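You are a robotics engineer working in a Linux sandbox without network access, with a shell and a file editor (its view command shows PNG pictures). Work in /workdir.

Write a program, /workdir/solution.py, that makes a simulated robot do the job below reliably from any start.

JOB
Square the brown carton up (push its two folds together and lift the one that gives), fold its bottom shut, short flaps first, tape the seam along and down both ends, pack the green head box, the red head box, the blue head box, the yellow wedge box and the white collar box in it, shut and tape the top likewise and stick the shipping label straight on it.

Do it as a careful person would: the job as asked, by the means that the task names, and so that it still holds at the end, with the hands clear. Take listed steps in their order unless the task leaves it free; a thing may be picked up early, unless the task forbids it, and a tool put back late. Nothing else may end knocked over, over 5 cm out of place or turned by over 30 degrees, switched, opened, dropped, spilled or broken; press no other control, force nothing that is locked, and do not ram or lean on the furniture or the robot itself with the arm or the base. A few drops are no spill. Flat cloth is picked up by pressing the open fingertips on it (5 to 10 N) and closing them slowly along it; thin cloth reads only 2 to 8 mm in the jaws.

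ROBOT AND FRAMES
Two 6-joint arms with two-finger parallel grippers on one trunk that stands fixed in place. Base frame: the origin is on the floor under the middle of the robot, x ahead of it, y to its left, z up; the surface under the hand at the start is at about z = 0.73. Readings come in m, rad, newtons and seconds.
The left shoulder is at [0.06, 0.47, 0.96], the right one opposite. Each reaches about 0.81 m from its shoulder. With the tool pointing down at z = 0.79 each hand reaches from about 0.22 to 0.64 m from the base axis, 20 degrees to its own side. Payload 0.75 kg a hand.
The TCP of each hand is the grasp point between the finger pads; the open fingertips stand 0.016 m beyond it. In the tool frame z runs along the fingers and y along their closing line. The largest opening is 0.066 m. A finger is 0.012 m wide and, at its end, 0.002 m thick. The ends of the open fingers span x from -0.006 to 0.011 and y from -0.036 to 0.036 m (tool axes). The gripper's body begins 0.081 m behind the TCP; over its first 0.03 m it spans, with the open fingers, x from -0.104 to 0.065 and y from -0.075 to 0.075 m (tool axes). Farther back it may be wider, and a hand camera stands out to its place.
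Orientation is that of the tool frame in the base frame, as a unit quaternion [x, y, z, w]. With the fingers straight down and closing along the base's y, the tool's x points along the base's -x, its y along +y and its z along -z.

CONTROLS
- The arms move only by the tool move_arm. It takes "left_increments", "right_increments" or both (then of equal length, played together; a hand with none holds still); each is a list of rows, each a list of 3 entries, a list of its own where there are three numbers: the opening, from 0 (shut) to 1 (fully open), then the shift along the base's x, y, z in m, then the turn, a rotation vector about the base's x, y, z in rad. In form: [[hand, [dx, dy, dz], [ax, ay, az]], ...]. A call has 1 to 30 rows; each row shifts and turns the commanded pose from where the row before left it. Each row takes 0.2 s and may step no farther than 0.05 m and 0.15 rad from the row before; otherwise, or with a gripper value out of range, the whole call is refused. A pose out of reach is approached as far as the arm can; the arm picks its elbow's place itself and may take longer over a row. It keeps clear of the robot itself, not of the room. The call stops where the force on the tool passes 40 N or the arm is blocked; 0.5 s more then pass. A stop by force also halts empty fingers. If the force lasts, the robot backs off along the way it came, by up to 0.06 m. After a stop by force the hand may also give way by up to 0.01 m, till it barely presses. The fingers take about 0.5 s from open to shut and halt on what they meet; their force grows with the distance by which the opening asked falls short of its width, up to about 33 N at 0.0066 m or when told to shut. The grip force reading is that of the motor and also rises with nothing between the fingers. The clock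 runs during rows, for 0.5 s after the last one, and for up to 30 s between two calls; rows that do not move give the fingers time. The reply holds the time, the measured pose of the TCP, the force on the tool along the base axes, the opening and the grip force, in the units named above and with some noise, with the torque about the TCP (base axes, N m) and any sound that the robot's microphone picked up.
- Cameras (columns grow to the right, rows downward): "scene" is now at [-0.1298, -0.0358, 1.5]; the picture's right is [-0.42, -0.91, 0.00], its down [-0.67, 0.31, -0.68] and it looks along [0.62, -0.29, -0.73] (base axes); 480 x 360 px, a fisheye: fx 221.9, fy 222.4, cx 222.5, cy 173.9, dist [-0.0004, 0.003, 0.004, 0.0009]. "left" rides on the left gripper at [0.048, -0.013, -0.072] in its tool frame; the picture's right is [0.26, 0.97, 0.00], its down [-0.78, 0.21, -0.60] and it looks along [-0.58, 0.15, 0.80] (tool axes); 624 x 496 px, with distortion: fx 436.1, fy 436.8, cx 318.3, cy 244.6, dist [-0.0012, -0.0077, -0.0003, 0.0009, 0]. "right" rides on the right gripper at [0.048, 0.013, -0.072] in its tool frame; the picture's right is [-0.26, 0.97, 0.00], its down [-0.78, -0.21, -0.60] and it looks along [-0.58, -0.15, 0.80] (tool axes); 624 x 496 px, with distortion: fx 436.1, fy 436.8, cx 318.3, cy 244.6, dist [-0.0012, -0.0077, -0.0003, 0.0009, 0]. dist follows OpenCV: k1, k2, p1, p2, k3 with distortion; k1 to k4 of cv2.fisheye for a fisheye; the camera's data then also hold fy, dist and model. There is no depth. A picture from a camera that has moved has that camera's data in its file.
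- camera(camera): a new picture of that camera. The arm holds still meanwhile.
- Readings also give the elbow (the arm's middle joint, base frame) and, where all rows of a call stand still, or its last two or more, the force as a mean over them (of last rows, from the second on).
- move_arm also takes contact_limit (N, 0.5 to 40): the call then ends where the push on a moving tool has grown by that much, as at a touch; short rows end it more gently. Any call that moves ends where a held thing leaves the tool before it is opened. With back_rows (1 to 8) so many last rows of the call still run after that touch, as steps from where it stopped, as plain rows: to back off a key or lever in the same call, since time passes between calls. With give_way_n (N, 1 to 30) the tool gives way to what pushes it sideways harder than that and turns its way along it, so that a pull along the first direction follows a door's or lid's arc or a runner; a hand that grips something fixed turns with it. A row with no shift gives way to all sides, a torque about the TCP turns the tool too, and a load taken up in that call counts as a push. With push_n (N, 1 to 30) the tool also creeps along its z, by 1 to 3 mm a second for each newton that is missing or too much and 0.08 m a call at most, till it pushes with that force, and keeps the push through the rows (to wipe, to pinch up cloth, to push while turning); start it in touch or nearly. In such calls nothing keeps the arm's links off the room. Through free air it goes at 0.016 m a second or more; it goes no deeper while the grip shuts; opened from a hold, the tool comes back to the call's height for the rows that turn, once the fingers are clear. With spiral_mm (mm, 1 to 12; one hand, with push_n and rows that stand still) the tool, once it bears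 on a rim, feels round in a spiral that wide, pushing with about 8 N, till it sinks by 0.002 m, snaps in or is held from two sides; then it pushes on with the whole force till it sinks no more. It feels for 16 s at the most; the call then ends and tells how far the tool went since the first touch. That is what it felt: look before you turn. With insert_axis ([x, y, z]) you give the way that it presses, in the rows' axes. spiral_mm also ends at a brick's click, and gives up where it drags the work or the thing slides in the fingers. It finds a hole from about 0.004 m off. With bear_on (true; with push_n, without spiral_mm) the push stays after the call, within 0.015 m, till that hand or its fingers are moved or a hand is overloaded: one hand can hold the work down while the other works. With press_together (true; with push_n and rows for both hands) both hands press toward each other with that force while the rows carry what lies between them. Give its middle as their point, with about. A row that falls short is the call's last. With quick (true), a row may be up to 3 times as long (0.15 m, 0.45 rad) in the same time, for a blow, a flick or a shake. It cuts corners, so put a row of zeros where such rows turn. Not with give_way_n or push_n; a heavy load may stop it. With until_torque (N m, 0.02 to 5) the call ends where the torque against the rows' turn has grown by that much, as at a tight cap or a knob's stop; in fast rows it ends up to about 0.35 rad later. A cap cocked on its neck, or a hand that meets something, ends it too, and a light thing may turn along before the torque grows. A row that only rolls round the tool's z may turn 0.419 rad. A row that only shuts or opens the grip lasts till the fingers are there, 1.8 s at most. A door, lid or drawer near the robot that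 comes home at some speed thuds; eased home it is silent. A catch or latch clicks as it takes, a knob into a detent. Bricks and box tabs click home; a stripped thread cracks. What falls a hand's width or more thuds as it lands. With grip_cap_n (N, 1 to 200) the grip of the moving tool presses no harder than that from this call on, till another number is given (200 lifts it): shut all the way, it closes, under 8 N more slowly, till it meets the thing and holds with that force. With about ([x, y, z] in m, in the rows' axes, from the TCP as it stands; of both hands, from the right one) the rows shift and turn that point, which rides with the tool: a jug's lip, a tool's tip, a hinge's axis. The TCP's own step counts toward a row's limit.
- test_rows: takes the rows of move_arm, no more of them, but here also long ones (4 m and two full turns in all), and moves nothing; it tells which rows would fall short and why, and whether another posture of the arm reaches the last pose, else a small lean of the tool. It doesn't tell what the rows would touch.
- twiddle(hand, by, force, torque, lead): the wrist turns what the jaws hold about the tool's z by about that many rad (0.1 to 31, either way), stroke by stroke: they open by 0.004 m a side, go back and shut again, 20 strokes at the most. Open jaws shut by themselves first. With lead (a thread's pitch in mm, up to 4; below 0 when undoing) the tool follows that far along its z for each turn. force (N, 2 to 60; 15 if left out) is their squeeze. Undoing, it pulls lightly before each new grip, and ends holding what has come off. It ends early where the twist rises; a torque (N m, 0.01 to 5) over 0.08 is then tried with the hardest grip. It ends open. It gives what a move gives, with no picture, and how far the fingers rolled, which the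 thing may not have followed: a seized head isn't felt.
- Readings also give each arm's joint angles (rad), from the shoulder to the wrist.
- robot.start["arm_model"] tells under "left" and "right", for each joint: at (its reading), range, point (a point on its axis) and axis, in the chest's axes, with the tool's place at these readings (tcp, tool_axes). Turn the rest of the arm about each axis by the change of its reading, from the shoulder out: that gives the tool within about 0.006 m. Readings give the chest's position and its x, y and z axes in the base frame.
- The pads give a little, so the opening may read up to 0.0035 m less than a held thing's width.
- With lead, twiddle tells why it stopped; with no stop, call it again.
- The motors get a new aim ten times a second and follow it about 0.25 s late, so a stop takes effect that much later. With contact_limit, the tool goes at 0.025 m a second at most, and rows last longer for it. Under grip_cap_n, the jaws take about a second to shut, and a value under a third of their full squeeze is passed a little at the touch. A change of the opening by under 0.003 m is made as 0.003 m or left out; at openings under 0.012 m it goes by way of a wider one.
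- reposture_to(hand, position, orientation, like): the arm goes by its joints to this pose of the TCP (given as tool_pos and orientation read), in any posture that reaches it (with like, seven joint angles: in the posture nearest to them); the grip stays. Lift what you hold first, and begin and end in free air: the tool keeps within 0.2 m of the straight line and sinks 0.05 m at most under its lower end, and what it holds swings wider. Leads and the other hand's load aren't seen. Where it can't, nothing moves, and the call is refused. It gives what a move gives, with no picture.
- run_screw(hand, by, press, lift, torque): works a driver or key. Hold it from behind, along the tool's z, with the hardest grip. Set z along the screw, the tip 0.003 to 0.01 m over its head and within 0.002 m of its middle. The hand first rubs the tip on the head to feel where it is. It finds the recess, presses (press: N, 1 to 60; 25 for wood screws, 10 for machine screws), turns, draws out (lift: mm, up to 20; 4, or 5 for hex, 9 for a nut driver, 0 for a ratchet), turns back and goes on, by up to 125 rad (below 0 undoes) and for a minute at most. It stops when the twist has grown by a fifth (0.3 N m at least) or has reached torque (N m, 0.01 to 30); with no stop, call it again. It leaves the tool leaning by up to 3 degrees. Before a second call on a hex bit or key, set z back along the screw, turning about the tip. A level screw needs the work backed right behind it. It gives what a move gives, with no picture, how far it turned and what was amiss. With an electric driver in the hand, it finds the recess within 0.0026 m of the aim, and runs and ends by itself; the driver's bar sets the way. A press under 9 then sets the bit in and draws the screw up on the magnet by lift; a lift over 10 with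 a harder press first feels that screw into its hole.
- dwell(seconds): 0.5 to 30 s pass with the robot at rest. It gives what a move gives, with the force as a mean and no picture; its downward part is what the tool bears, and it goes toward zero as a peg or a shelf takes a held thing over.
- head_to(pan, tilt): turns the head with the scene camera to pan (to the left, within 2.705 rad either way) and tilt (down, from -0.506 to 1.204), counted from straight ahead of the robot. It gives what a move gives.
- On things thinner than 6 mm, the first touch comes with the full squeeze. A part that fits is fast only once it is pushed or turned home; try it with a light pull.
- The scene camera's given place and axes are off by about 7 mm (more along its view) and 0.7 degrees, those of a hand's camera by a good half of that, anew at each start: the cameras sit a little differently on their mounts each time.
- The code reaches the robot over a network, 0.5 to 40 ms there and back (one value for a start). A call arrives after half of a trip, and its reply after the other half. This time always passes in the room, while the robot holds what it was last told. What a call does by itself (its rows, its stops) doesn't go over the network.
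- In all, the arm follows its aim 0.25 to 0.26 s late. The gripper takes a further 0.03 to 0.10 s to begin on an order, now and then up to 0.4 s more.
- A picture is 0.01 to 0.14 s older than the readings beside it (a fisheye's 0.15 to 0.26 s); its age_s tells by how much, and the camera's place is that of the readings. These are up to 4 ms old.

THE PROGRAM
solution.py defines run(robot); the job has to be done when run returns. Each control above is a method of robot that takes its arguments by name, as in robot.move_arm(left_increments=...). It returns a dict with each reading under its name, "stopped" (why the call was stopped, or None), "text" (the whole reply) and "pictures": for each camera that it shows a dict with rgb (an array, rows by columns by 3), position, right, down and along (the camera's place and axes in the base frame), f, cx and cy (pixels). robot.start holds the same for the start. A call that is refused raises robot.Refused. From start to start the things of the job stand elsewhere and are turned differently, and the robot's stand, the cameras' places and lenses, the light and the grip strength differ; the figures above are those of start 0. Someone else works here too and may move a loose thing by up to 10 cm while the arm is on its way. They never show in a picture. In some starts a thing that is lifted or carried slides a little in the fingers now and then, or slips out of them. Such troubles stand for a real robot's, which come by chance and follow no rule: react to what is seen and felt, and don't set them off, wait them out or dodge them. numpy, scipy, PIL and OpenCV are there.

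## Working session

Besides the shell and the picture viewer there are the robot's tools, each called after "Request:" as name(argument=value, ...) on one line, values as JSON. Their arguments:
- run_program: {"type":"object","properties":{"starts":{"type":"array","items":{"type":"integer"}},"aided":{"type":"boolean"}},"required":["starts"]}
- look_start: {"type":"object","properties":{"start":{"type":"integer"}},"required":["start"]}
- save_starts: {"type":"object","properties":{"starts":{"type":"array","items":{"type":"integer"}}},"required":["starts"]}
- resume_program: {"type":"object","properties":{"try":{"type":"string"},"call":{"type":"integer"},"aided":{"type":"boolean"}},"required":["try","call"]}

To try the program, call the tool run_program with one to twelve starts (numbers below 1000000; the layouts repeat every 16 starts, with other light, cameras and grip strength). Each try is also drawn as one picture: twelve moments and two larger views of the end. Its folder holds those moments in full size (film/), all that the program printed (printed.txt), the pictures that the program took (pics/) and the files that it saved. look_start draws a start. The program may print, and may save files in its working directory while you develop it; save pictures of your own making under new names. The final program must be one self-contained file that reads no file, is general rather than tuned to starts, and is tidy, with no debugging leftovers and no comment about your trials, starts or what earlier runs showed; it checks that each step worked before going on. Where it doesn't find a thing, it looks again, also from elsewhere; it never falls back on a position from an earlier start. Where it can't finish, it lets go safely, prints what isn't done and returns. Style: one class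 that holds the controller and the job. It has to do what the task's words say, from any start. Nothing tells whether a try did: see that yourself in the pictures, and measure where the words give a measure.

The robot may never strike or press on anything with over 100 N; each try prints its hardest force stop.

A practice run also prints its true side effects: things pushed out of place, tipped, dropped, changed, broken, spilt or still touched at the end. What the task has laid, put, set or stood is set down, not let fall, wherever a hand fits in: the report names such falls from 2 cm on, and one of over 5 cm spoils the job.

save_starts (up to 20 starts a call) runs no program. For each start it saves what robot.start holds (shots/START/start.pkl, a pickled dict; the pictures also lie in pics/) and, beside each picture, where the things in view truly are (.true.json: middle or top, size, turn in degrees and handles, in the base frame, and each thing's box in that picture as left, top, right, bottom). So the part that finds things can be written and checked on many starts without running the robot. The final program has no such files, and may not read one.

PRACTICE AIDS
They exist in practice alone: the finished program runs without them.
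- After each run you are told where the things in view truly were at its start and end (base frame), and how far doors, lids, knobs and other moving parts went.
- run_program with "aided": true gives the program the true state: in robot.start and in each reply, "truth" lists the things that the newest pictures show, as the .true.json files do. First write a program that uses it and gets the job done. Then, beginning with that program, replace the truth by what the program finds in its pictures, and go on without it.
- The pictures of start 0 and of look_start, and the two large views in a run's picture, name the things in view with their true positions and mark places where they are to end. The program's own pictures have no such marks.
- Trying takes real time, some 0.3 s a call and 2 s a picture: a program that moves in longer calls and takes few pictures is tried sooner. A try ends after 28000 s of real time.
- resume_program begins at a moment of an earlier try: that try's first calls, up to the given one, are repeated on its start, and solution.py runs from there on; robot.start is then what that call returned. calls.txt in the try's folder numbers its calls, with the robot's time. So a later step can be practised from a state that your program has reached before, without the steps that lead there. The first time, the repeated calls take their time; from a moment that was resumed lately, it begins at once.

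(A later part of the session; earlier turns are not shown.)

```bash
cd /workdir; cat src/00_head.py src/10_geom.py src/20_kin.py src/40_ctrl.py
```

```text
"""Squares, tapes, packs and labels a carton with two arms.

Poses are 4 x 4 matrices in the base frame. Lengths are in metres, forces in newtons, joint angles in
radians and all other angles in degrees.
"""
import math
from functools import partial
from itertools import product

import cv2
import numpy as np
from scipy.ndimage import map_coordinates
from scipy.spatial.transform import Rotation

X, Y, UP = np.eye(3)
HANDS = ('left', 'right')
OTHER = {'left': 'right', 'right': 'left'}
SIDE = {'left': 1, 'right': -1}

# The arms.
SHOULDER = {hand: np.array([.06, .47 * SIDE[hand], .96]) for hand in HANDS}
UPPER_ARM, FOREARM, TOOL, ELBOW_BEND = .3059, .3, .1997, .1957
LIMITS = np.array([[-3.054, 3.054], [-1.815, 1.2217], [.035, 3.106],
                   [-3.054, 3.054], [-1.8326, 2.199], [-3.054, 3.054]])
SERVO_GIVE = 1 / np.array([75., 260., 150., 38., 95., 40.])  # rad per N m, seen by the motors
LINK_GIVE = np.array([0, .0002, .0005, .006, .005, 0])  # rad per N m, unseen by the motors
DROOP = np.array([0, .0027, .0028, .01, .01, 0])  # rad per N m of the arm's own weight
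STICTION = np.array([.003, .003, .002, .003, .003, .004])  # rad
LOADED_STICTION = np.array([0, .0009, .0015, 0, 0, 0])  # rad per N m of the arm's own weight
STRIDE = np.array([1, 1, .8, .45, .45, .3])  # how much of the arm each joint swings
JAW = .066
TIP = np.array([.0035, 0, .017])
LENS = {hand: (np.array([.048, -.013 * SIDE[hand], -.072]), np.array([-.58, .15 * SIDE[hand], .8]))
        for hand in HANDS}
FINGER_BALLS = np.array([[.0035, .002, .011, .006], [.002, .006, -.005, .01],
                         [0, .011, -.025, .015], [-.003, .016, -.05, .02]])
PALM_BALLS = np.array(
    [[x, y, -.095, .022] for x in (-.02, .01) for y in (-.055, -.028, 0, .028, .055)]
    + [[-.085, 0, -.108, .034], [-.05, 0, -.12, .025], [.05, .013, -.08, .018], [.05, -.013, -.08, .018],
       [0, 0, -.135, .04], [0, 0, -.17, .04], [0, 0, -.2, .045]])

# The things.
TABLE = .73
LENGTH, WIDTH, HEIGHT, FLAP, BOARD = .22, .15, .096, .076, .0035
BOXES = {'green': (.092, .03, .03), 'red': (.098, .033, .033), 'blue': (.104, .035, .035),
         'yellow': (.07, .04, .03), 'white': (.08, .045, .028)}
BOX_WEIGHTS = {'green': 3., 'red': 4., 'blue': 5., 'yellow': 1., 'white': 1.}
LABEL, FEEDER = (.114, .076), (.118, .12, .075)
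GUN_HEIGHT = .029  # of its handle's middle as it lies; the gun's x runs from there to its nose
ROLLER = np.array([.231, -.0326, 0])
ROLL = np.array([.1285, .0265, 0])


# Geometry.

def unit(v):
    return np.asarray(v, float) / np.linalg.norm(v)


def cos(degrees):
    return math.cos(math.radians(degrees))


def sin(degrees):
    return math.sin(math.radians(degrees))


def rx(a):
    return np.array([[1, 0, 0], [0, cos(a), -sin(a)], [0, sin(a), cos(a)]])


def ry(a):
    return np.array([[cos(a), 0, sin(a)], [0, 1, 0], [-sin(a), 0, cos(a)]])


def rz(a):
    return np.array([[cos(a), -sin(a), 0], [sin(a), cos(a), 0], [0, 0, 1]])


def rotvec(matrix):
    return Rotation.from_matrix(matrix).as_rotvec()


def rotation(vector):
    return cv2.Rodrigues(np.array(vector, float))[0]


def wrap(angle, period=360):
    return (angle + period / 2) % period - period / 2


def pose(position=(0, 0, 0), axes=None):
    frame = np.eye(4)
    frame[:3, 3] = position
    if axes is not None:
        frame[:3, :3] = axes
    return frame


def turned(axes):
    return pose(axes=axes)


def flat(place, height=TABLE):
    """The pose of a place on the table, given as x, y and heading."""
    return pose([place[0], place[1], height], rz(place[2]))


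def bearing(vector):
    return math.degrees(math.atan2(vector[1], vector[0]))


def inverse(frame):
    return pose(-frame[:3, :3].T @ frame[:3, 3], frame[:3, :3].T)


def apply(frame, points):
    return np.asarray(points, float) @ frame[:3, :3].T + frame[:3, 3]


def shifted(frame, step):
    return pose(frame[:3, 3] + step, frame[:3, :3])


def nudged(frame, twist):
    return frame @ pose(twist[:3], rotation(twist[3:]))


def difference(a, b):
    """The shift and the rotation vector from pose a to pose b."""
    return np.r_[b[:3, 3] - a[:3, 3], rotvec(b[:3, :3] @ a[:3, :3].T)]


def moved(frame, twist):
    return pose(frame[:3, 3] + twist[:3], rotation(twist[3:]) @ frame[:3, :3])


def blend(a, b, share):
    return moved(a, difference(a, b) * share)


def aim(toward, tilt=0, roll=0):
    """Tool axes: straight down, leaned by tilt to point toward a heading, then rolled."""
    return rz(toward) @ ry(180 - tilt) @ rz(roll)


def tip_at(point, axes, tip=TIP):
    return pose(np.asarray(point, float) - axes @ tip, axes)


def eye_at(hand, point, distance, axes):
    """The tool pose from which that hand's camera looks at a point."""
    place, along = LENS[hand]
    return tip_at(point, axes, place + distance * unit(along))


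# Shapes are lists of convex parts, each an array of its corners.

CUBE = np.array([[x, y, z] for x in (-.5, .5) for y in (-.5, .5) for z in (-.5, .5)])


def slab(size, middle=(0, 0, 0)):
    return CUBE * size + middle


def drum(middle, radius, low, high):
    return np.array([[radius * cos(a), radius * sin(a), z] for a in range(0, 360, 15) for z in (low, high)]) + middle


def placed(frame, parts):
    return [apply(frame, part) for part in parts]


def bounds(frame, parts):
    """A box round parts that are given in a frame, as its pose and half its size."""
    low, high = np.vstack(parts).min(0), np.vstack(parts).max(0)
    return frame @ pose((low + high) / 2), (high - low) / 2


def region(low, high):
    return bounds(pose(), [low, high])


def carton_parts(corner=90., upper=(0, 0, 0, 0), lower=(0, 0, 0, 0)):
    """Walls and flaps about the carton's middle, in the order -y, -x, +y, +x; a flap is shut at 90 degrees."""
    long, short = X * LENGTH, np.array([-cos(corner), sin(corner), 0]) * WIDTH
    ring = np.array([long, 0 * long, short, short + long]) - (long + short) / 2
    parts = []
    for k in range(4):
        run = ring[(k + 1) % 4] - ring[k]
        size = np.linalg.norm(run)
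        wall = pose(ring[k] + run / 2, rz(bearing(run))) @ pose(Y * BOARD / 2)
        half = HEIGHT / 2 - .004 * (k % 2)
        parts.append(apply(wall, slab((size, BOARD, 2 * half))))
        for end, angle in ((1, upper[k]), (-1, lower[k])):
            hinge = wall @ pose(UP * end * half, rx(end * angle))
            parts.append(apply(hinge, slab((size - .006, BOARD, FLAP), UP * end * FLAP / 2)))
    return parts


def lying_pose(place, corner):
    """The carton lying on a long wall, whose middle is at the place and whose left fold is toward its heading."""
    return flat(place, TABLE + BOARD) @ pose([-cos(corner) * WIDTH / 2, 0, sin(corner) * WIDTH / 2], rx(90))


def gun_layers(frame):
    handle = np.vstack([slab((.134, .022, .022), X * .002), slab((.134, .013, .031), X * .002)])
    span = apply(pose((.197, .005, 0), rz(-64.5)), slab((.098, .001, .048)))
    return [('red', placed(frame, [handle, drum(ROLL, .0375, .025, .026)])),
            ('brown', placed(frame, [drum(ROLL, .053, -.0255, .0255), span, drum(ROLLER, .013, -.024, .024)]))]


def feeder_layers(place):
    """The place is that of the label; its heading leads from the loose end to the feeder."""
    label = slab((*LABEL, .0002), UP * FEEDER[2])
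    body = slab(FEEDER, (.026, 0, FEEDER[2] / 2))
    return [('paper', placed(flat(place), [label])), ('grey', placed(flat(place), [label, body]))]


def box_layers(name, place, floor=TABLE):
    return [(name, placed(flat(place, floor), [slab(BOXES[name], UP * BOXES[name][2] / 2)]))]


# Kinematics.

def chain(hand, q):
    """The tool's pose, and a point on each joint's axis with its direction."""
    s, d = -SIDE[hand], np.degrees(q)
    waist = rz(s * d[0])
    elbow = SHOULDER[hand] + waist @ ry(d[1] + math.degrees(ELBOW_BEND))[:, 2] * UPPER_ARM
    forearm = waist @ ry(d[1] + d[2])
    wrist = elbow + forearm[:, 2] * FOREARM
    palm = forearm @ rz(s * d[3]) @ ry(d[4])
    points = np.array([SHOULDER[hand], SHOULDER[hand], elbow, elbow, wrist, wrist])
    axes = np.array([s * UP, waist[:, 1], waist[:, 1], s * forearm[:, 2], palm[:, 1], s * palm[:, 2]])
    return pose(wrist + palm[:, 2] * TOOL, palm @ rz(s * d[5])), points, axes


def forward(hand, q):
    return chain(hand, q)[0]


def solve(hand, frame, near=None, bend=1):
    """Joint angles for a tool pose, or None: those nearest to near, else those with the wrist bent that way."""
    s, wrist = -SIDE[hand], frame[:3, 3] - frame[:3, 2] * TOOL - SHOULDER[hand]
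    reach = np.linalg.norm(wrist)
    if not .05 < reach < UPPER_ARM + FOREARM - 1e-4:
        return None
    waist, pitch = math.atan2(wrist[1], wrist[0]), math.acos(wrist[2] / reach)
    upper = pitch - math.acos((UPPER_ARM ** 2 + reach ** 2 - FOREARM ** 2) / (2 * UPPER_ARM * reach))
    fore = pitch + math.acos((FOREARM ** 2 + reach ** 2 - UPPER_ARM ** 2) / (2 * FOREARM * reach))
    m = (rz(math.degrees(waist)) @ ry(math.degrees(fore))).T @ frame[:3, :3]
    found = []
    for b in (bend,) if near is None else (1, -1):
        q = np.array([s * waist, upper - ELBOW_BEND, fore - upper + ELBOW_BEND,
                      s * math.atan2(b * m[1, 2], b * m[0, 2]), b * math.acos(np.clip(m[2, 2], -1, 1)),
                      s * math.atan2(b * m[2, 1], -b * m[2, 0])])
        if near is None:
            return q
        q[[3, 5]] += 2 * np.pi * np.round((near - q)[[3, 5]] / (2 * np.pi))
        found.append(q)
    return min(found, key=lambda q: np.abs(q - near).sum())


def margin(q):
    """How far the joints are from their limits and the elbow from being straight."""
    return -1. if q is None else min(np.min(q - LIMITS[:, 0]), np.min(LIMITS[:, 1] - q), q[2] - .55)


def gravity(hand, q):
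    """The torque of the arm's own weight on each joint."""
    tool, points, axes = chain(hand, q)
    shoulder, elbow, wrist = points[::2]
    masses = ((.8, shoulder + .7 * (elbow - shoulder), 2), (.7, (elbow + wrist) / 2, 3),
              (1., wrist + .085 * tool[:3, 2] - .008 * tool[:3, 0], 6))
    torque = np.zeros(6)
    for mass, middle, joints in masses:
        arm = middle - points[:joints]
        torque[:joints] += 9.81 * mass * (arm[:, 0] * axes[:joints, 1] - arm[:, 1] * axes[:joints, 0])
    return torque


def hand_balls(opening):
    finger = FINGER_BALLS + [0, opening / 2, 0, 0]
    return np.vstack([finger, finger * [1, -1, 1, 1], PALM_BALLS])


def arm_balls(hand, q, balls):
    """Middles and radii of balls that cover the arm, with the given ones at its tool."""
    tool, points, _ = chain(hand, q)
    shoulder, elbow, wrist = points[::2]
    shares = np.arange(6)[:, None] / 6
    middles = [apply(tool, balls[:, :3]), elbow + shares * (wrist - elbow), shoulder + shares[4:] * (elbow - shoulder)]
    return np.vstack(middles), np.r_[balls[:, 3], .055, .045, .04, .04, .04, .04, .05, .05]


def distances(points, boxes):
    """The signed distance from each point to the nearest of the boxes."""
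    frames, halves = np.array([frame for frame, _ in boxes]), np.array([half for _, half in boxes])
    excess = np.abs((points - frames[:, None, :3, 3]) @ frames[:, :3, :3]) - halves[:, None]
    return (np.linalg.norm(np.maximum(excess, 0), axis=2) + np.minimum(excess.max(2), 0)).min(0)


def clearance(hand, q, opening, boxes):
    points, radii = arm_balls(hand, q, hand_balls(opening))
    return (distances(points, boxes) - radii).min()


def plan(start, goal, gap, room):
    """Joint-space waypoints whose gap to the surroundings is room, and near the ends as wide as they allow."""
    ends = ((start, gap(start)), (goal, gap(goal)))
    random = np.random.default_rng(0)

    def apart(a, b):
        return np.linalg.norm((a - b) * STRIDE, axis=-1)

    def free(a, b):
        steps = np.linspace(a, b, int(apart(a, b) / .03) + 2)[1:]
        return all(gap(q) >= min(room, *(g - .002 + .08 * apart(q, end) for end, g in ends)) for q in steps)

    if free(start, goal):
        return [start, goal]
    trees = ([[start]], [[goal]])
    for attempt in range(2000):
        q = start + (goal - start) * random.random() + random.normal(size=6) * (.25 + attempt * .001) / STRIDE ** .5
        q = np.clip(q, LIMITS[:, 0] + .1, LIMITS[:, 1] - .1)
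        if abs(q[4]) < .3 or q[4] * start[4] < 0 and q[4] * goal[4] < 0 or margin(q) < 0:
            continue
        halves = []
        for tree in trees:
            branch = tree[apart(np.array([b[-1] for b in tree]), q).argmin()]
            short = branch[-1] + (q - branch[-1]) * min(1, .15 / apart(branch[-1], q))
            if free(branch[-1], q):
                tree.append(branch + [q])
                halves.append(tree[-1])
            elif abs(short[4]) > .15 and free(branch[-1], short):
                tree.append(branch + [short])
        if len(halves) == 2:
            break
    else:
        return None
    way = halves[0] + halves[1][-2::-1]
    for _ in range(25):
        (i, u), (j, v) = (divmod(share, 1) for share in np.sort(random.random(2)) * (len(way) - 1))
        i, j = int(i), int(j)
        a, b = way[i] + u * (way[i + 1] - way[i]), way[j] + v * (way[j + 1] - way[j])
        if i < j and min(abs(a[4]), abs(b[4])) > .15 and free(a, b):
            way = way[:i + 1] + [a, b] + way[j + 1:]
    kept = [0]
    while kept[-1] < len(way) - 1:
        i = kept[-1]
        kept.append(next((j for j in range(len(way) - 1, i + 1, -1) if free(way[i], way[j])), i + 1))
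    return [way[i] for i in kept]


class CartonPacker:
    """Controls both arms and does the job."""

    def __init__(self, robot):
        self.robot, self.reply = robot, robot.start
        self.offsets = {hand: np.zeros(6) for hand in HANDS}
        self.mounts = {camera: np.zeros(6) for camera in (*HANDS, 'scene')}
        self.mats = {}
        self.grip = dict.fromkeys(HANDS, 1.)
        self.load = {hand: np.zeros((0, 4)) for hand in HANDS}  # balls round what is held, in tool axes
        self.weight = {hand: (TIP, 0.) for hand in HANDS}
        self.contact = dict.fromkeys(HANDS, TIP)
        self.push = {hand: np.zeros(3) for hand in HANDS}
        self.trim = {hand: np.zeros(6) for hand in HANDS}
        self.drift = {hand: np.zeros(6) for hand in HANDS}  # the way each joint turned last, from -1 to 1
        self.sent = {hand: self.reading(hand) for hand in HANDS}
        self.goal = {hand: self.tool(hand) for hand in HANDS}
        self.unsure = set(HANDS)  # hands whose commanded pose is not exactly known
        self.sounds = ''
        self.in_hand = GUN_HELD  # the gun in the right tool's axes
        self.gun_home = None
        self.places = {}  # of the things that lie on the table
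        self.packed = []
        self.headroom = .09  # kept above the table on the way
        self.lying, self.corner, self.upper, self.lower = True, 2., np.zeros(4), np.zeros(4)  # of the carton

    # Readings.

    def reading(self, hand):
        return pose(self.reply[hand + '_tool_pos'], Rotation.from_quat(self.reply[hand + '_orientation']).as_matrix())

    def joints(self, hand):
        return np.delete(np.array(self.reply[hand + '_joint angles']), 2)

    def width(self, hand):
        return self.reply[hand + '_width']

    def torques(self, hand, q):
        """What the joints bear from the push and from the weight that is held."""
        tool, points, axes = chain(hand, q)
        middle, weight = self.weight[hand]
        loads = ((self.contact[hand], self.push[hand]), (middle, UP * weight))
        return sum((np.cross(apply(tool, point) - points, force) * axes).sum(1) for point, force in loads)

    def error(self, hand, q):
        """How far each joint truly is from its reading."""
        return self.offsets[hand] + LINK_GIVE * (gravity(hand, q) - self.torques(hand, q))

    def tool(self, hand):
        q = self.joints(hand)
        return forward(hand, q + self.error(hand, q)) @ inverse(forward(hand, q)) @ self.reading(hand)

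    def order(self, hand, q):
        """The joint angles to ask for so that the joints truly come to q."""
        weight = gravity(hand, q)
        friction = (STICTION + LOADED_STICTION * np.abs(weight)) * self.drift[hand]
        return q - self.error(hand, q) + SERVO_GIVE * self.torques(hand, q) - DROOP * weight + friction

    def note_turn(self, hand, turn):
        self.drift[hand] = np.clip(self.drift[hand] + turn / .004, -1, 1)

    def posture(self, hand, frame, near=None):
        near = self.joints(hand) if near is None else near
        q = solve(hand, frame, near)
        return near if q is None else q

    def miss(self, hand):
        return difference(self.tool(hand), self.goal[hand])

    def balls(self, hand):
        return np.vstack([hand_balls(max(self.width(hand), self.grip[hand] * JAW)), self.load[hand]])

    # Motion.

    def play(self, rows, **options):
        """Sends one call of rows per hand; returns why it ended early, if it did."""
        before = {hand: self.reading(hand) for hand in rows}
        self.reply = self.robot.move_arm(**{hand + '_increments': r for hand, r in rows.items()}, **options)
        self.sounds += self.reply.get('heard', '') + ' '
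        why = self.reply['stopped'] or next((key for key in self.reply if 'out of reach' in key), None)
        if why or 'push_n' in options:
            self.unsure |= set(rows)
        for hand in rows if why else ():
            if "row's line" in why:
                whole = np.sum([np.r_[shift, turn] for _, shift, turn in rows[hand]], axis=0)
                share = whole[:3] @ (self.reading(hand) - before[hand])[:3, 3] / (whole[:3] @ whole[:3])
                self.sent[hand] = moved(self.sent[hand], whole * (share - 1))
            else:
                self.sent[hand] = self.reading(hand)
            self.push[hand], self.trim[hand], self.goal[hand] = np.zeros(3), np.zeros(6), self.tool(hand)
        return why

    def row(self, hand, target):
        step = difference(self.sent[hand], target)
        step[:3] *= min(1, .0499 / (np.linalg.norm(step[:3]) + 1e-9))
        step[3:] *= min(1, .149 / (np.linalg.norm(step[3:]) + 1e-9))
        self.sent[hand] = moved(self.sent[hand], step)
        return [self.grip[hand], step[:3].tolist(), step[3:].tolist()]

    def move(self, paths, speed=.15, turn=.5, push=None, wait=0, **options):
        """Moves hands together along straight lines through a pose or as many poses each.

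        push gives the force with which each hand is to bear on its contact, at the end or at each pose.
        """
        paths = {hand: [self.goal[hand], *np.reshape(path, (-1, 4, 4))] for hand, path in paths.items()}
        count = len(next(iter(paths.values()))) - 1
        forces = {hand: np.vstack([self.push[hand], np.broadcast_to((push or {}).get(hand, 0.), (count, 3))])
                  for hand in paths}
        costs = np.full(count, 1e-6)
        for hand, path in paths.items():
            steps = np.array([difference(a, b) for a, b in zip(path, path[1:])])
            costs = np.max([costs, np.linalg.norm(steps[:, :3], axis=1) / (.2 * speed),
                            np.linalg.norm(steps[:, 3:], axis=1) / (.2 * turn),
                            np.linalg.norm(np.diff(forces[hand], axis=0), axis=1) / 3], axis=0)
        total = np.r_[0, np.cumsum(costs)]
        shares = np.interp(np.linspace(0, total[-1], math.ceil(total[-1]) + 1)[1:], total, np.arange(count + 1))
        shares = np.r_[shares, [count] * wait]
        for first in range(0, len(shares), 30):
            rows = {hand: [] for hand in paths}
            for hand, path in paths.items():
                q = self.posture(hand, self.goal[hand])
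                for share in shares[first:first + 30]:
                    k = min(int(share), count - 1)
                    goal = self.goal[hand] = blend(path[k], path[k + 1], share - k)
                    self.push[hand] = forces[hand][k] + (share - k) * (forces[hand][k + 1] - forces[hand][k])
                    q, before = self.posture(hand, goal, q), q
                    self.note_turn(hand, q - before)
                    target = forward(hand, self.order(hand, q)) @ inverse(forward(hand, q)) @ goal
                    rows[hand].append(self.row(hand, moved(target, self.trim[hand])))
            why = self.play(rows, **options)
            if why:
                return why
        return None

    def glide(self, paths, **options):
        """A move that has to run to its end."""
        why = self.move(paths, **options)
        require(not why, f'a move was cut short ({why})')

    def settle(self, *hands, within=.002, tries=3):
        """Makes up for what the joints' friction leaves of a move."""
        for _ in range(tries):
            off = [hand for hand in hands if np.linalg.norm(self.miss(hand)[:3]) > within]
            if not off:
                return
            for hand in off:
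                self.note_turn(hand, self.posture(hand, self.goal[hand]) - self.posture(hand, self.tool(hand)))
                self.trim[hand] = self.trim[hand] + .75 * self.miss(hand)
            self.glide({hand: self.goal[hand] for hand in off}, push=dict(self.push))

    def touch(self, hand, expected, way=-UP, doubt=.007, force=4):
        """Moves slowly on till the hand meets something near a pose; returns by how much it went beyond that pose."""
        for _ in range(3):
            met = self.move({hand: shifted(expected, way * (doubt + .012))}, speed=.02, contact_limit=force)
            beyond = way @ (self.tool(hand) - expected)[:3, 3]
            if not met or beyond > -doubt:
                break
        return np.clip(beyond, -doubt, doubt)

    def jaws(self, hand, opening, rows=4, **options):
        self.grip[hand] = min(opening / JAW, 1.)
        return self.move({hand: self.goal[hand]}, push=dict(self.push), wait=rows, **options)

    def gap_function(self, hand, obstacles):
        """The distance of that arm, by its joint angles, from the obstacles and the other arm."""
        other, balls = OTHER[hand], self.balls(hand)
        others, sizes = arm_balls(other, self.joints(other) + self.offsets[other], self.balls(other))

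        def gap(q):
            points, radii = arm_balls(hand, q, balls)
            between = np.linalg.norm(points[:, None] - others, axis=2) - radii[:, None] - sizes
            return min((distances(points, obstacles) - radii).min(), between.min() - .01)
        return gap

    def ease(self, hand, poses, obstacles=(), opening=0., bend=1, room=0.):
        """How well a hand can pass through poses; below 0 it is short of reach or of room."""
        q, worst = solve(hand, poses[0], bend=bend), 1.
        for frame in poses:
            q = None if q is None else solve(hand, frame, q)
            if q is None:
                return -1.
            worst = min(worst, margin(q) - .08, q[4] * bend - .25)
            if obstacles and worst > 0:
                worst = min(worst, 30 * (clearance(hand, q, opening, obstacles) - room))
        return worst

    def go(self, hand, goal, room=.025, speed=.22, bend=1):
        """Takes a hand to a pose by its joints, round everything that is known."""
        end = solve(hand, goal, bend=bend)
        require(margin(end) > 0, f'the {hand} hand cannot reach {goal[:3, 3].round(2)}')
        self.push[hand], self.trim[hand] = np.zeros(3), np.zeros(6)
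        begin = self.posture(hand, self.sent[hand])
        if hand in self.unsure:
            self.reposture(hand, begin)
        obstacles = [*self.obstacles(), region((-1, -2, 0), (2, 2, TABLE + self.headroom))]
        way = plan(2 * begin - self.order(hand, begin), end, self.gap_function(hand, obstacles), room)
        require(way, f'there is no free way for the {hand} hand')
        self.note_turn(hand, way[-1] - way[-2])
        way = [begin] + [self.order(hand, q) for q in way[1:]]
        rows = []
        for a, b in zip(way, way[1:]):
            if a[4] * b[4] < 0:  # a straight wrist is crossed by its pitch alone
                straight, side = a + (b - a) * a[4] / (a[4] - b[4]), np.eye(6)[4] * np.sign(a[4]) * .15
                self.send(hand, rows + self.joint_rows(hand, a, straight + side, speed))
                rows, a = [], straight - side
                self.reposture(hand, a)
            rows += self.joint_rows(hand, a, b, speed)
        self.goal[hand] = goal
        self.send(hand, rows)

    def reposture(self, hand, q):
        frame = self.sent[hand] = forward(hand, q)
        self.unsure.discard(hand)
        self.reply = self.robot.reposture_to(hand=hand, position=frame[:3, 3].tolist(), like=np.insert(q, 2, 0).tolist(),
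                                             orientation=Rotation.from_matrix(frame[:3, :3]).as_quat().tolist())

    def joint_rows(self, hand, a, b, speed):
        frames = [forward(hand, q) for q in np.linspace(a, b, 21)]
        steps = np.array([difference(p, q) for p, q in zip(frames, frames[1:])]) * 20
        count = max(np.abs(b - a).max() / .2, np.linalg.norm(steps[:, :3], axis=1).max() / (.2 * speed),
                    np.linalg.norm(steps[:, 3:], axis=1).max() / .13)
        return [self.row(hand, forward(hand, q)) for q in np.linspace(a, b, int(count) + 2)[1:]]

    def send(self, hand, rows):
        for first in range(0, len(rows), 30):
            why = self.play({hand: rows[first:first + 30]})
            require(not why, f'the {hand} hand was stopped on its way ({why})')
```

```bash
cd /workdir; cat src/30_vis.py src/50_see.py
```

```text
# Vision. A view is a picture with its camera's data; a layer is a colour's name with the parts that have it.

def project(view, camera, points):
    c, d = apply(inverse(camera), points), view['dist']
    if view['model'] == 'fisheye':
        r = np.hypot(c[:, 0], c[:, 1]) + 1e-12
        t = np.arctan2(r, c[:, 2])
        xy = c[:, :2] * (t * (1 + d[0] * t ** 2 + d[1] * t ** 4 + d[2] * t ** 6 + d[3] * t ** 8) / r)[:, None]
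    else:
        u, v = (c[:, :2] / np.maximum(c[:, 2:], 1e-3)).T
        r2 = np.minimum(u * u + v * v, 2.)
        k = 1 + d[0] * r2 + d[1] * r2 ** 2 + d[4] * r2 ** 3
        bend = np.clip([2 * d[2] * u * v + d[3] * (r2 + 2 * u * u), d[2] * (r2 + 2 * v * v) + 2 * d[3] * u * v], -.1, .1)
        xy = np.column_stack([u * k, v * k]) + bend.T
    return xy * view['focal'] + view['middle']


def sample(image, pixels):
    return map_coordinates(image, [pixels[..., 1], pixels[..., 0]], order=1)


def disc(radius):
    return cv2.getStructuringElement(cv2.MORPH_ELLIPSE, (2 * radius + 1,) * 2)


def chroma(view):
    """Logarithms of red over blue, of green over both, and of the brightness."""
    r, g, b = np.log(cv2.GaussianBlur(view['rgb'], (0, 0), .8) + 4).transpose(2, 0, 1)
    return np.array([r - b, g - (r + b) / 2, np.maximum(np.maximum(r, g), b)])


def table_grid(step, height):
    x, y = np.mgrid[.15:.72:step, -.8:.45:step]
    return np.dstack([x, y, np.full(x.shape, height)])


def mat_colour(views):
    """The chroma of the mat, which is the bluest large patch on the table."""
    found = []
    for view in views:
        pixels = project(view, view['pose'], table_grid(.005, TABLE)[10:-20, 25:-25].reshape(-1, 3))
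        found.append(np.column_stack([sample(channel, pixels) for channel in chroma(view)]))
    found = np.vstack(found)
    found = found[found[:, 2] > np.percentile(found[found[:, 2] > 0, 2], 75) - .8]
    mat = np.percentile(found, 15, axis=0)
    for _ in range(5):
        mat = np.median(found[np.abs(found[:, 0] - mat[0]) < .08], axis=0)
    return mat


def colour_maps(view, mat):
    """For each colour, how surely each pixel has it."""
    warm, green, bright = chroma(view) - mat[:, None, None].astype(np.float32)
    yellowish = green - np.maximum(.16, .28 * warm - .15)
    reddish = -green - .1 * warm - .03
    neutral = ((warm - .15) / .15, (.55 - warm) / .15, (.15 - np.abs(green)) / .1)
    tests = {'brown': ((warm - .58) / .3, -reddish / .1, -yellowish / .1),
             'tape': ((warm - 1.1) / .2, -reddish / .1, -yellowish / .1),
             'yellow': ((warm - .8) / .4, yellowish / .1),
             'red': ((warm - .65) / .4, reddish / .15),
             'green': ((green - .25) / .25, (.65 - warm) / .2),
             'blue': ((-.2 - warm) / .2,),
             'plain': ((warm - .1) / .15, *neutral[1:]),
             'white': (*neutral, (bright + .45) / .3),
             'paper': (*neutral, (bright - .2) / .3),
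             'grey': ((warm - .1) / .15, *neutral[1:], (np.abs(bright + .1) - .3) / .2),
             'dark': ((warm + .1) / .1, (1. - warm) / .2, (.2 - np.abs(green)) / .1, (-.65 - bright) / .2)}
    maps = {name: np.clip(.5 + np.minimum.reduce(terms), 0, 1) for name, terms in tests.items()}
    for name in (*BOXES, 'paper'):  # closes the gaps that the lettering leaves
        maps[name] = cv2.morphologyEx(maps[name], cv2.MORPH_CLOSE, disc(4))
    return maps


def contours(view, camera, parts, step):
    """Each part's outline as a polygon whose points lie at a share of the way between two numbered corners."""
    found, first = [], 0
    for part in parts:
        local = apply(inverse(camera), part)
        if local[:, 2].min() > .02:
            ring = cv2.convexHull((local[:, :2] / local[:, 2:]).astype(np.float32), returnPoints=False).ravel()
            after = np.roll(ring, -1)
            counts = np.maximum(1, np.linalg.norm(part[ring] - part[after], axis=1) / step).astype(int)
            a, b, n = np.repeat(ring, counts), np.repeat(after, counts), np.repeat(counts, counts)
            share = (np.arange(len(n)) - np.repeat(np.cumsum(counts) - counts, counts)) / n
            polygon = project(view, camera, part[a] + share[:, None] * (part[b] - part[a]))
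            found.append((polygon, a + first, b + first, share + .5 / n))
        first += len(part)
    return found


def paint(view, outlines):
    mask = np.zeros(view['rgb'].shape[:2], np.uint8)
    for polygon, *_ in outlines:
        cv2.fillConvexPoly(mask, np.round(np.clip(polygon, -9000, 9000) * 16).astype(np.int32), 1, shift=4)
    return mask


def cover(view, layers):
    """How many pixels of the layers have their colour, how many can be seen, and how many of it lie just outside."""
    inside = seen = outside = 0.
    for colour, parts in layers:
        mask = paint(view, contours(view, view['pose'], parts, .06))
        x, y, w, h = cv2.boundingRect(mask)
        window = np.s_[max(y - 8, 0):y + h + 8, max(x - 8, 0):x + w + 8]
        mask, clear = mask[window], 1 - view['blind'][window]
        found = view['colours'][colour][window] * clear
        inside += (found * mask).sum()
        seen += (clear * mask).sum()
        outside += (found * (cv2.dilate(mask, disc(6)) - mask)).sum()
    return inside, seen, outside


def match(view, layers):
    """The layers' agreement with the view, from 0 to 1."""
    inside, seen, outside = cover(view, layers)
    return inside / (seen + outside + 30)


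def search(views, model, start, spans, rounds=4):
    """Scans one parameter after the other for the layers that cover most of their colour and least else."""
    def score(x):
        return sum(2.3 * inside - seen for inside, seen, _ in (cover(view, model(x)) for view in views))

    x = np.array(start, float)
    for scale in .55 ** np.arange(rounds):
        for step in np.diag(spans)[np.nonzero(spans)]:
            x = max((x + step * scale * k / 3 for k in (0, 1, -1, 2, -2, 3, -3)), key=score)
    return x


def find_edges(view, camera, layers, reach):
    """Where the layers' outlines are seen: two corners, the share between them, the pixel and the normal."""
    found, first = [(np.zeros(0, int), np.zeros(0, int), np.zeros(0), np.zeros((0, 2)), np.zeros((0, 2)))], 0
    along = np.arange(-reach - 4., reach + 5.)
    for colour, parts in layers:
        outlines = contours(view, camera, parts, .006)
        first, base = first + sum(map(len, parts)), first
        if not outlines:
            continue
        mask = paint(view, outlines).astype(np.float32)
        pixel, a, b, share = (np.concatenate(column) for column in zip(*outlines))
        run = np.vstack([np.roll(polygon, -1, 0) - polygon for polygon, *_ in outlines])
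        pixel, normal = pixel + run / 2, run[:, ::-1] * [1, -1] / (np.linalg.norm(run, axis=1)[:, None] + 1e-9)
        keep = np.nonzero((sample(mask, pixel - 3 * normal) > .9) & (sample(mask, pixel + 3 * normal) < .1))[0]
        line = pixel[keep, None] + normal[keep, None] * along[:, None]
        level, clear = sample(view['colours'][colour], line), sample(1 - view['blind'], line) > .9
        windows = [np.lib.stride_tricks.sliding_window_view(v, 9, axis=1) for v in (level, clear)]
        drop = windows[0] @ np.array([1, 1, 1, 1, 0, -1, -1, -1, -1]) / 4 * windows[1].all(2)
        best = (drop * (1 - .3 * np.abs(along[4:-4]) / reach)).argmax(1)
        sure = drop[np.arange(len(keep)), best] > .45
        keep, best = keep[sure], best[sure]
        line = pixel[keep, None] + normal[keep, None] * (along[best + 4, None] + np.arange(-3, 4))[..., None]
        rgb = np.dstack([sample(view['rgb'][..., c], line) for c in range(3)])
        contrast = rgb[:, :1] - rgb[:, -1:]
        filled = np.clip(((rgb - rgb[:, -1:]) * contrast).sum(2) / ((contrast ** 2).sum(2) + 1), 0, 1).sum(1)
        found.append((a[keep] + base, b[keep] + base, share[keep],
                      line[:, 3] + normal[keep] * (filled - 3.5)[:, None], normal[keep]))
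    return [np.concatenate(column) for column in zip(*found)]


def fit(views, model, start, spread, reaches=(12, 7, 4, 3), cameras=None):
    """Fits the outlines of model(x) to the edges in the views; cameras(x) gives their poses if these are sought too.

    Returns the parameters, their uncertainty and the number of edge points that agree in each view.
    """
    def poses(x):
        return cameras(x) if cameras else [view['pose'] for view in views]

    def misses(x):
        corners = np.vstack([part for _, parts in model(x) for part in parts])
        return [((project(view, camera, corners[a] + share[:, None] * (corners[b] - corners[a])) - pixel) * normal).sum(1)
                for view, camera, (a, b, share, pixel, normal) in zip(views, poses(x), edges)]

    x, spread = np.array(start, float), np.array(spread, float)
    for reach in reaches:
        edges = [find_edges(view, camera, model(x), reach) for view, camera in zip(views, poses(x))]
        miss = np.concatenate(misses(x))
        slope = np.column_stack([(np.concatenate(misses(x + step * 1e-3)) - miss) * 1e3 for step in np.diag(spread)])
        scale, step = max(reach / 3, 1.), np.zeros(len(x))
        for _ in range(6):
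            weight = 1 / (1 + ((miss + slope @ step) / scale) ** 2) ** 2 / (2 * scale) ** 2
            certainty = slope.T @ (slope * weight[:, None]) + np.eye(len(x))
            step = -np.linalg.solve(certainty, slope.T @ (weight * miss) + (x - start) / spread)
        x += step * spread
    return x, np.sqrt(np.diag(np.linalg.inv(certainty))) * spread, [int((np.abs(m) < 1.5).sum()) for m in misses(x)]


def blobs(view, colour, height, inner, outer, count):
    """Places on the table where a disc is most of that colour and a ring round it least."""
    grid = table_grid(.004, height)
    pixels = project(view, view['pose'], grid.reshape(-1, 3))
    top = sample(view['colours'][colour] * (1 - view['blind']), pixels).reshape(grid.shape[:2])
    radius = np.hypot(*np.mgrid[-outer - .016:outer + .018:.004, -outer - .016:outer + .018:.004])
    core, ring = radius < inner, np.abs(radius - outer - .008) < .008
    score = cv2.filter2D(top, -1, core / core.sum() - ring / ring.sum())
    for _ in range(count):
        best = np.unravel_index(score.argmax(), score.shape)
        if score[best] < .2:
            return
        yield grid[best][:2]
        score[np.linalg.norm(grid - grid[best], axis=2) < outer] = 0


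def camera_pose(view, offsets, mount):
    frame = view['read']
    if 'joints' in view:
        frame = forward(view['camera'], view['joints'] + offsets) @ frame
    return nudged(frame, mount)


def require(condition, failure):
    if not condition:
        raise RuntimeError(failure)


PLINTH = slab((.27, 1.3, .1), (.04, 0, .78))
FURNITURE = [region((-1, -.6, 0), (.175, .6, .83)), region((-1, -.2, 0), (-.03, .2, 1.7)),
             bounds(pose((.63, -.42, TABLE), ry(17)), [slab((.2, .58, .28), (.1, 0, .14))])]  # the last holds the leaflet
GUN_HEAD = slab((.07, .07, .058), (.213, -.015, GUN_HEIGHT))
# By what a thing is first told: a colour, its height, the radii of a disc within it and of one round it, the
# disc's middle in the thing's axes, and the headings to try.
SIGNS = {'carton': ('brown', .008, .11, .22, (-.075, 0), range(45, 136, 9)),
         'gun': ('red', .055, .03, .042, ROLL[:2], range(-180, 180, 10)),
         'label': ('paper', FEEDER[2], .03, .07, (0, 0), range(-80, 81, 10)),
         **{name: (name, .016, .02, .06, (0, 0), range(0, 180, 12)) for name in BOXES}}
TITLES = {'carton': 'carton', 'gun': 'tape gun', 'label': 'label', **{name: name + ' box' for name in BOXES}}

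# Where the work is done.
HEAD = {'pan': -.4, 'tilt': 1.}
PARKED = {'left': pose((.3, .55, 1.05), aim(0)), 'right': pose((.22, -.7, 1.05), aim(-50))}
SURVEY = {'right': ((.37, -.2), [(-30, 15, 60), (60, 45, -150), (90, 45, 120), (-60, 45, -150), (-180, 30, 90)]),
          'left': ((.38, .03), [(-180, 15, -60), (-120, 45, -120), (30, 45, 150), (-30, 30, -90), (-90, 45, 150)])}
LOOKOUTS = [('left', (.45, .25)), ('left', (.45, 0)), ('right', (.5, -.25)), ('right', (.5, -.55))]
WORK_AREA = [region((.1, -.46, 0), (.43, .115, 1)), region((.1, -.46, 0), (.475, .04, 1))]
SQUARING, FOLDING, BOTTOM_TAPING = np.array([[.335, -.145, 92], [.33, -.075, 98], [.3, -.23, 102]])
PACKING, TOP_TAPING = np.array([[.295, -.075, 92], [.31, -.225, 102.5]])
OPEN_CARTON = bounds(flat(PACKING), [slab((LENGTH, .28, .16), UP * .08)])
GUN_GRIP, GUN_SWING = pose((.054, 0, -.003), aim(0, 10)), 28
GUN_HELD = inverse(pose((.049, 0, -.005), aim(0, 37.5)))  # swung in the fingers till it rests on the hand's camera
GUN_BALLS = np.array([[x, 0, 0, .016] for x in (-.055, -.03, 0, .03, .06)]
                     + [[*(ROLL + rz(a) @ (.03, 0, z)), .027] for a in range(0, 360, 60) for z in (-.008, .008)]
                     + [[.2, -.02, z, .022] for z in (-.015, .015)] + [[*ROLLER[:2], z, .014] for z in (-.018, 0, .018)])
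GUN_REST = np.array([.33, -.65, 0])
PACKING_TILT = 20
GRIP_HEIGHTS = {'green': .022, 'red': .022, 'blue': .031, 'yellow': .022, 'white': .022}
# Where each box goes: how far from the seam, how it leans as it is let down, and how high it lies.
LANES = {'green': (.052, 20, 0), 'red': (-.0505, -20, 0), 'blue': (0, 0, 0),
         'yellow': (.047, 17, .028), 'white': (-.044, -15, .031)}
CONTENTS = slab((.14, .135, .07), (.01, 0, -.008))
PEELING = ((.045, .002), (0, -.002), (.002, .01), (.009, .025), (.021, .045), (.04, .065), (.05, .095))
LAYING = ((-.024, .1, 18), (-.022, .06, 18), (-.009, .035, 20), (-.001, .012, 24), (.06, .012, 25))
DRAG_POINTS = {'left': (.09, .06, .011), 'right': (-.12, 0, .015)}
PUSHES = ((2, 10), (2, 20), (3, 28), (6, 28), (10, 26), (15, 22), (22, 19), (32, 15), (45, 12), (50, 10), (65, 8), (85, 7))

    # Seeing.

    def look(self, camera):
        picture = self.robot.camera(camera=camera)['pictures'][camera]
        zoom = 2 if camera == 'scene' else 1
        view = {'camera': camera, 'model': picture['model'], 'dist': picture['dist'],
                'rgb': cv2.resize(picture['rgb'].astype(np.float32), None, fx=zoom, fy=zoom),
                'focal': np.array([picture['f'], picture['fy']]) * zoom,
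                'middle': (np.array([picture['cx'], picture['cy']]) + .5) * zoom - .5,
                'read': pose(picture['position'], np.column_stack([picture[k] for k in ('right', 'down', 'along')]))}
        if camera != 'scene':
            q = self.joints(camera)
            view['read'] = inverse(forward(camera, q)) @ view['read']
            view['joints'] = q + self.error(camera, q) - self.offsets[camera]
        view['pose'] = camera_pose(view, self.offsets.get(camera), self.mounts[camera])
        if camera in self.mats:
            self.classify(view)
        return view

    def classify(self, view):
        """Adds the colours to a view, and the pixels in which the robot itself may be in the way."""
        camera = view['camera']
        view['colours'] = colour_maps(view, self.mats[camera])
        blind = np.zeros(view['rgb'].shape[:2], np.uint8)
        for hand in HANDS:
            points, radii = arm_balls(hand, self.joints(hand) + self.offsets[hand], hand_balls(self.width(hand)))
            depths = (points - view['pose'][:3, 3]) @ view['pose'][:3, 2]
            for pixel, depth, radius in zip(project(view, view['pose'], points), depths, radii):
                if hand != camera and depth > .05 and np.abs(pixel).max() < 3000:
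                    cv2.circle(blind, pixel.astype(int).tolist(), int(view['focal'][0] * (radius + .015) / depth), 1, -1)
        dark, plain = (np.uint8(view['colours'][name] > .5) for name in ('dark', 'plain'))
        if camera == 'scene':
            blind |= cv2.dilate(paint(view, contours(view, view['pose'], [PLINTH], .1)), disc(6))
            blind &= cv2.dilate(cv2.morphologyEx(dark | plain, cv2.MORPH_OPEN, disc(2)), disc(3))
        else:
            blind = cv2.dilate(cv2.morphologyEx(dark, cv2.MORPH_OPEN, disc(6)), disc(2))
        view['blind'] = blind.astype(np.float32)

    def peer(self, hand, point, distance=.25):
        """Takes a hand's camera to where it looks at a point as steeply as it can; returns that view."""
        toward = bearing(point - SHOULDER[hand])
        poses = [eye_at(hand, point, distance, aim(toward + turn, tilt)) for tilt in (-5, 10, 25) for turn in (0, 30, -30)]
        self.grip[hand] = 1.
        self.go(hand, max(poses, key=lambda frame: min(self.ease(hand, [frame], self.obstacles(), JAW), .15)))
        return self.look(hand)

    def carton_pose(self, place, corner):
        """The carton's middle; its x runs along the long walls to the left."""
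        if self.lying:
            return lying_pose(place, corner)
        return flat(place, TABLE + HEIGHT / 2 + (FLAP if self.lower[0] < 45 else .002))

    def rim(self):
        return shifted(self.carton_pose(self.places['carton'], self.corner), UP * HEIGHT / 2)

    def layers(self, name, place):
        """How a thing looks that lies at a place."""
        if name == 'carton':
            parts = carton_parts(self.corner, self.upper, self.lower)
            return [('brown', placed(self.carton_pose(place, self.corner), parts))]
        if name == 'gun':
            return gun_layers(flat(place, TABLE + GUN_HEIGHT))
        return feeder_layers(place) if name == 'label' else box_layers(name, place)

    def outline(self, name, place):
        frame = flat(place)
        parts = [part for _, parts in self.layers(name, place) for part in placed(inverse(frame), parts)]
        return bounds(frame, parts + [GUN_HEAD] * (name == 'gun'))

    def obstacles(self, *ignored):
        return FURNITURE + [self.outline(name, place) for name, place in self.places.items() if name not in ignored]

    def spot(self, view, name):
        """Seeks a thing all over the table in one view; returns its place or None."""
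        colour, height, inner, outer, middle, headings = SIGNS[name]

        def model(place):
            return self.layers(name, place)

        found = []
        for blob in blobs(view, colour, TABLE + height, inner, outer, 5):
            trials = [np.r_[blob - rz(h)[:2, :2] @ middle, h] for h in headings]
            place = search([view], model, max(trials, key=lambda p: match(view, model(p))), (inner / 2, inner / 2, 15), 3)
            place = fit([view], model, place, (.01, .01, 10))[0]
            found.append((match(view, model(place)), place))
        score, place = max(found, key=lambda item: item[0], default=(0, None))
        return place if score > .5 else None

    def refind(self, view, name):
        """Corrects a thing's place by one view; tells whether the thing was seen."""
        def model(place):
            return self.layers(name, place)

        place = search([view], model, self.places[name], (.012, .012, 9), 3)
        place = fit([view], model, place, (.01, .01, 10))[0]
        score = match(view, model(place))
        if score < .9 and (other := self.spot(view, name)) is not None and match(view, model(other)) > score + .03:
            place, score = other, match(view, model(other))
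        if score > .55:
            self.places[name] = place
        return score > .55

    def seek(self, name):
        """Looks for a thing with the head, then with each hand, till it is found."""
        for hand, point in [(None, None), ('scene', None), *LOOKOUTS]:
            if hand == 'scene':
                self.park()
            elif hand:
                self.grip[hand] = 1.
                self.go(hand, eye_at(hand, [*point, TABLE], .4, aim(0)))
            view = self.look(hand or 'scene')
            if name in self.places:
                if self.refind(view, name):
                    return
            elif (place := self.spot(view, name)) is not None:
                self.places[name] = place
                return
        raise RuntimeError(f'the {TITLES[name]} is not to be seen')

    def see_carton(self, doubt=.015, corner=2., flaps=(0, 0, 0, 0), cameras=('scene',)):
        """Measures the carton's place, corner and upper flaps, given how far each may be from what is expected."""
        def model(x):
            return [('brown', placed(self.carton_pose(x[:3], x[3]), carton_parts(x[3], x[4:], self.lower)))]

        views = [self.look(camera) for camera in cameras]
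        for view in views if self.packed else ():
            contents = placed(self.carton_pose(self.places['carton'], self.corner), [CONTENTS])
            view['blind'] = np.maximum(view['blind'], paint(view, contours(view, view['pose'], contents, .1)))
        spread = np.r_[doubt, doubt, doubt * 400, corner, flaps]
        x = search(views, model, np.r_[self.places['carton'], self.corner, self.upper], spread, 3)
        x = fit(views, model, x, spread + 1e-3)[0]
        self.places['carton'], self.corner, self.upper = x[:3], x[3], x[4:]
        return match(views[0], model(x))

    def calibrate(self, views):
        """Fits the joints' offsets, the cameras' mounts and the things' places to the views, all at once."""
        names = [name for name in ('carton', *BOXES) if name in self.places]
        cameras = [*HANDS, 'scene']
        mount = [.004] * 3 + [.007] * 3
        spread = np.r_[np.tile(np.radians([1, 1, 1, 3, 2, 3]), 2), mount, mount, [.007] * 3 + [.012] * 3,
                       np.tile([.0008] * 3 + [.003] * 3, len(views)), np.tile([.03, .03, 15], len(names))]
        start = np.r_[np.zeros(30 + 6 * len(views)), np.concatenate([self.places[name] for name in names])]

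        def places(x):
            return dict(zip(names, x[-3 * len(names):].reshape(-1, 3)))

        def model(x):
            return [layer for name, place in places(x).items() for layer in self.layers(name, place)]

        def poses(x):
            rows = x[:30 + 6 * len(views)].reshape(-1, 6)
            return [nudged(camera_pose(view, rows[cameras.index(view['camera'])], rows[2 + cameras.index(view['camera'])]),
                           own * (view['camera'] != 'scene')) for view, own in zip(views, rows[5:])]

        x, _, counts = fit(views, model, start, spread, (70, 50, 30, 18, 10, 6, 4, 3), poses)
        self.offsets = dict(zip(HANDS, x[:12].reshape(2, 6)))
        self.mounts = dict(zip(cameras, x[12:30].reshape(3, 6)))
        self.places.update(places(x))
        for view, camera in zip(views, poses(x)):
            view['pose'] = camera
        for hand in HANDS:
            self.goal[hand] = self.tool(hand)
        return counts
```

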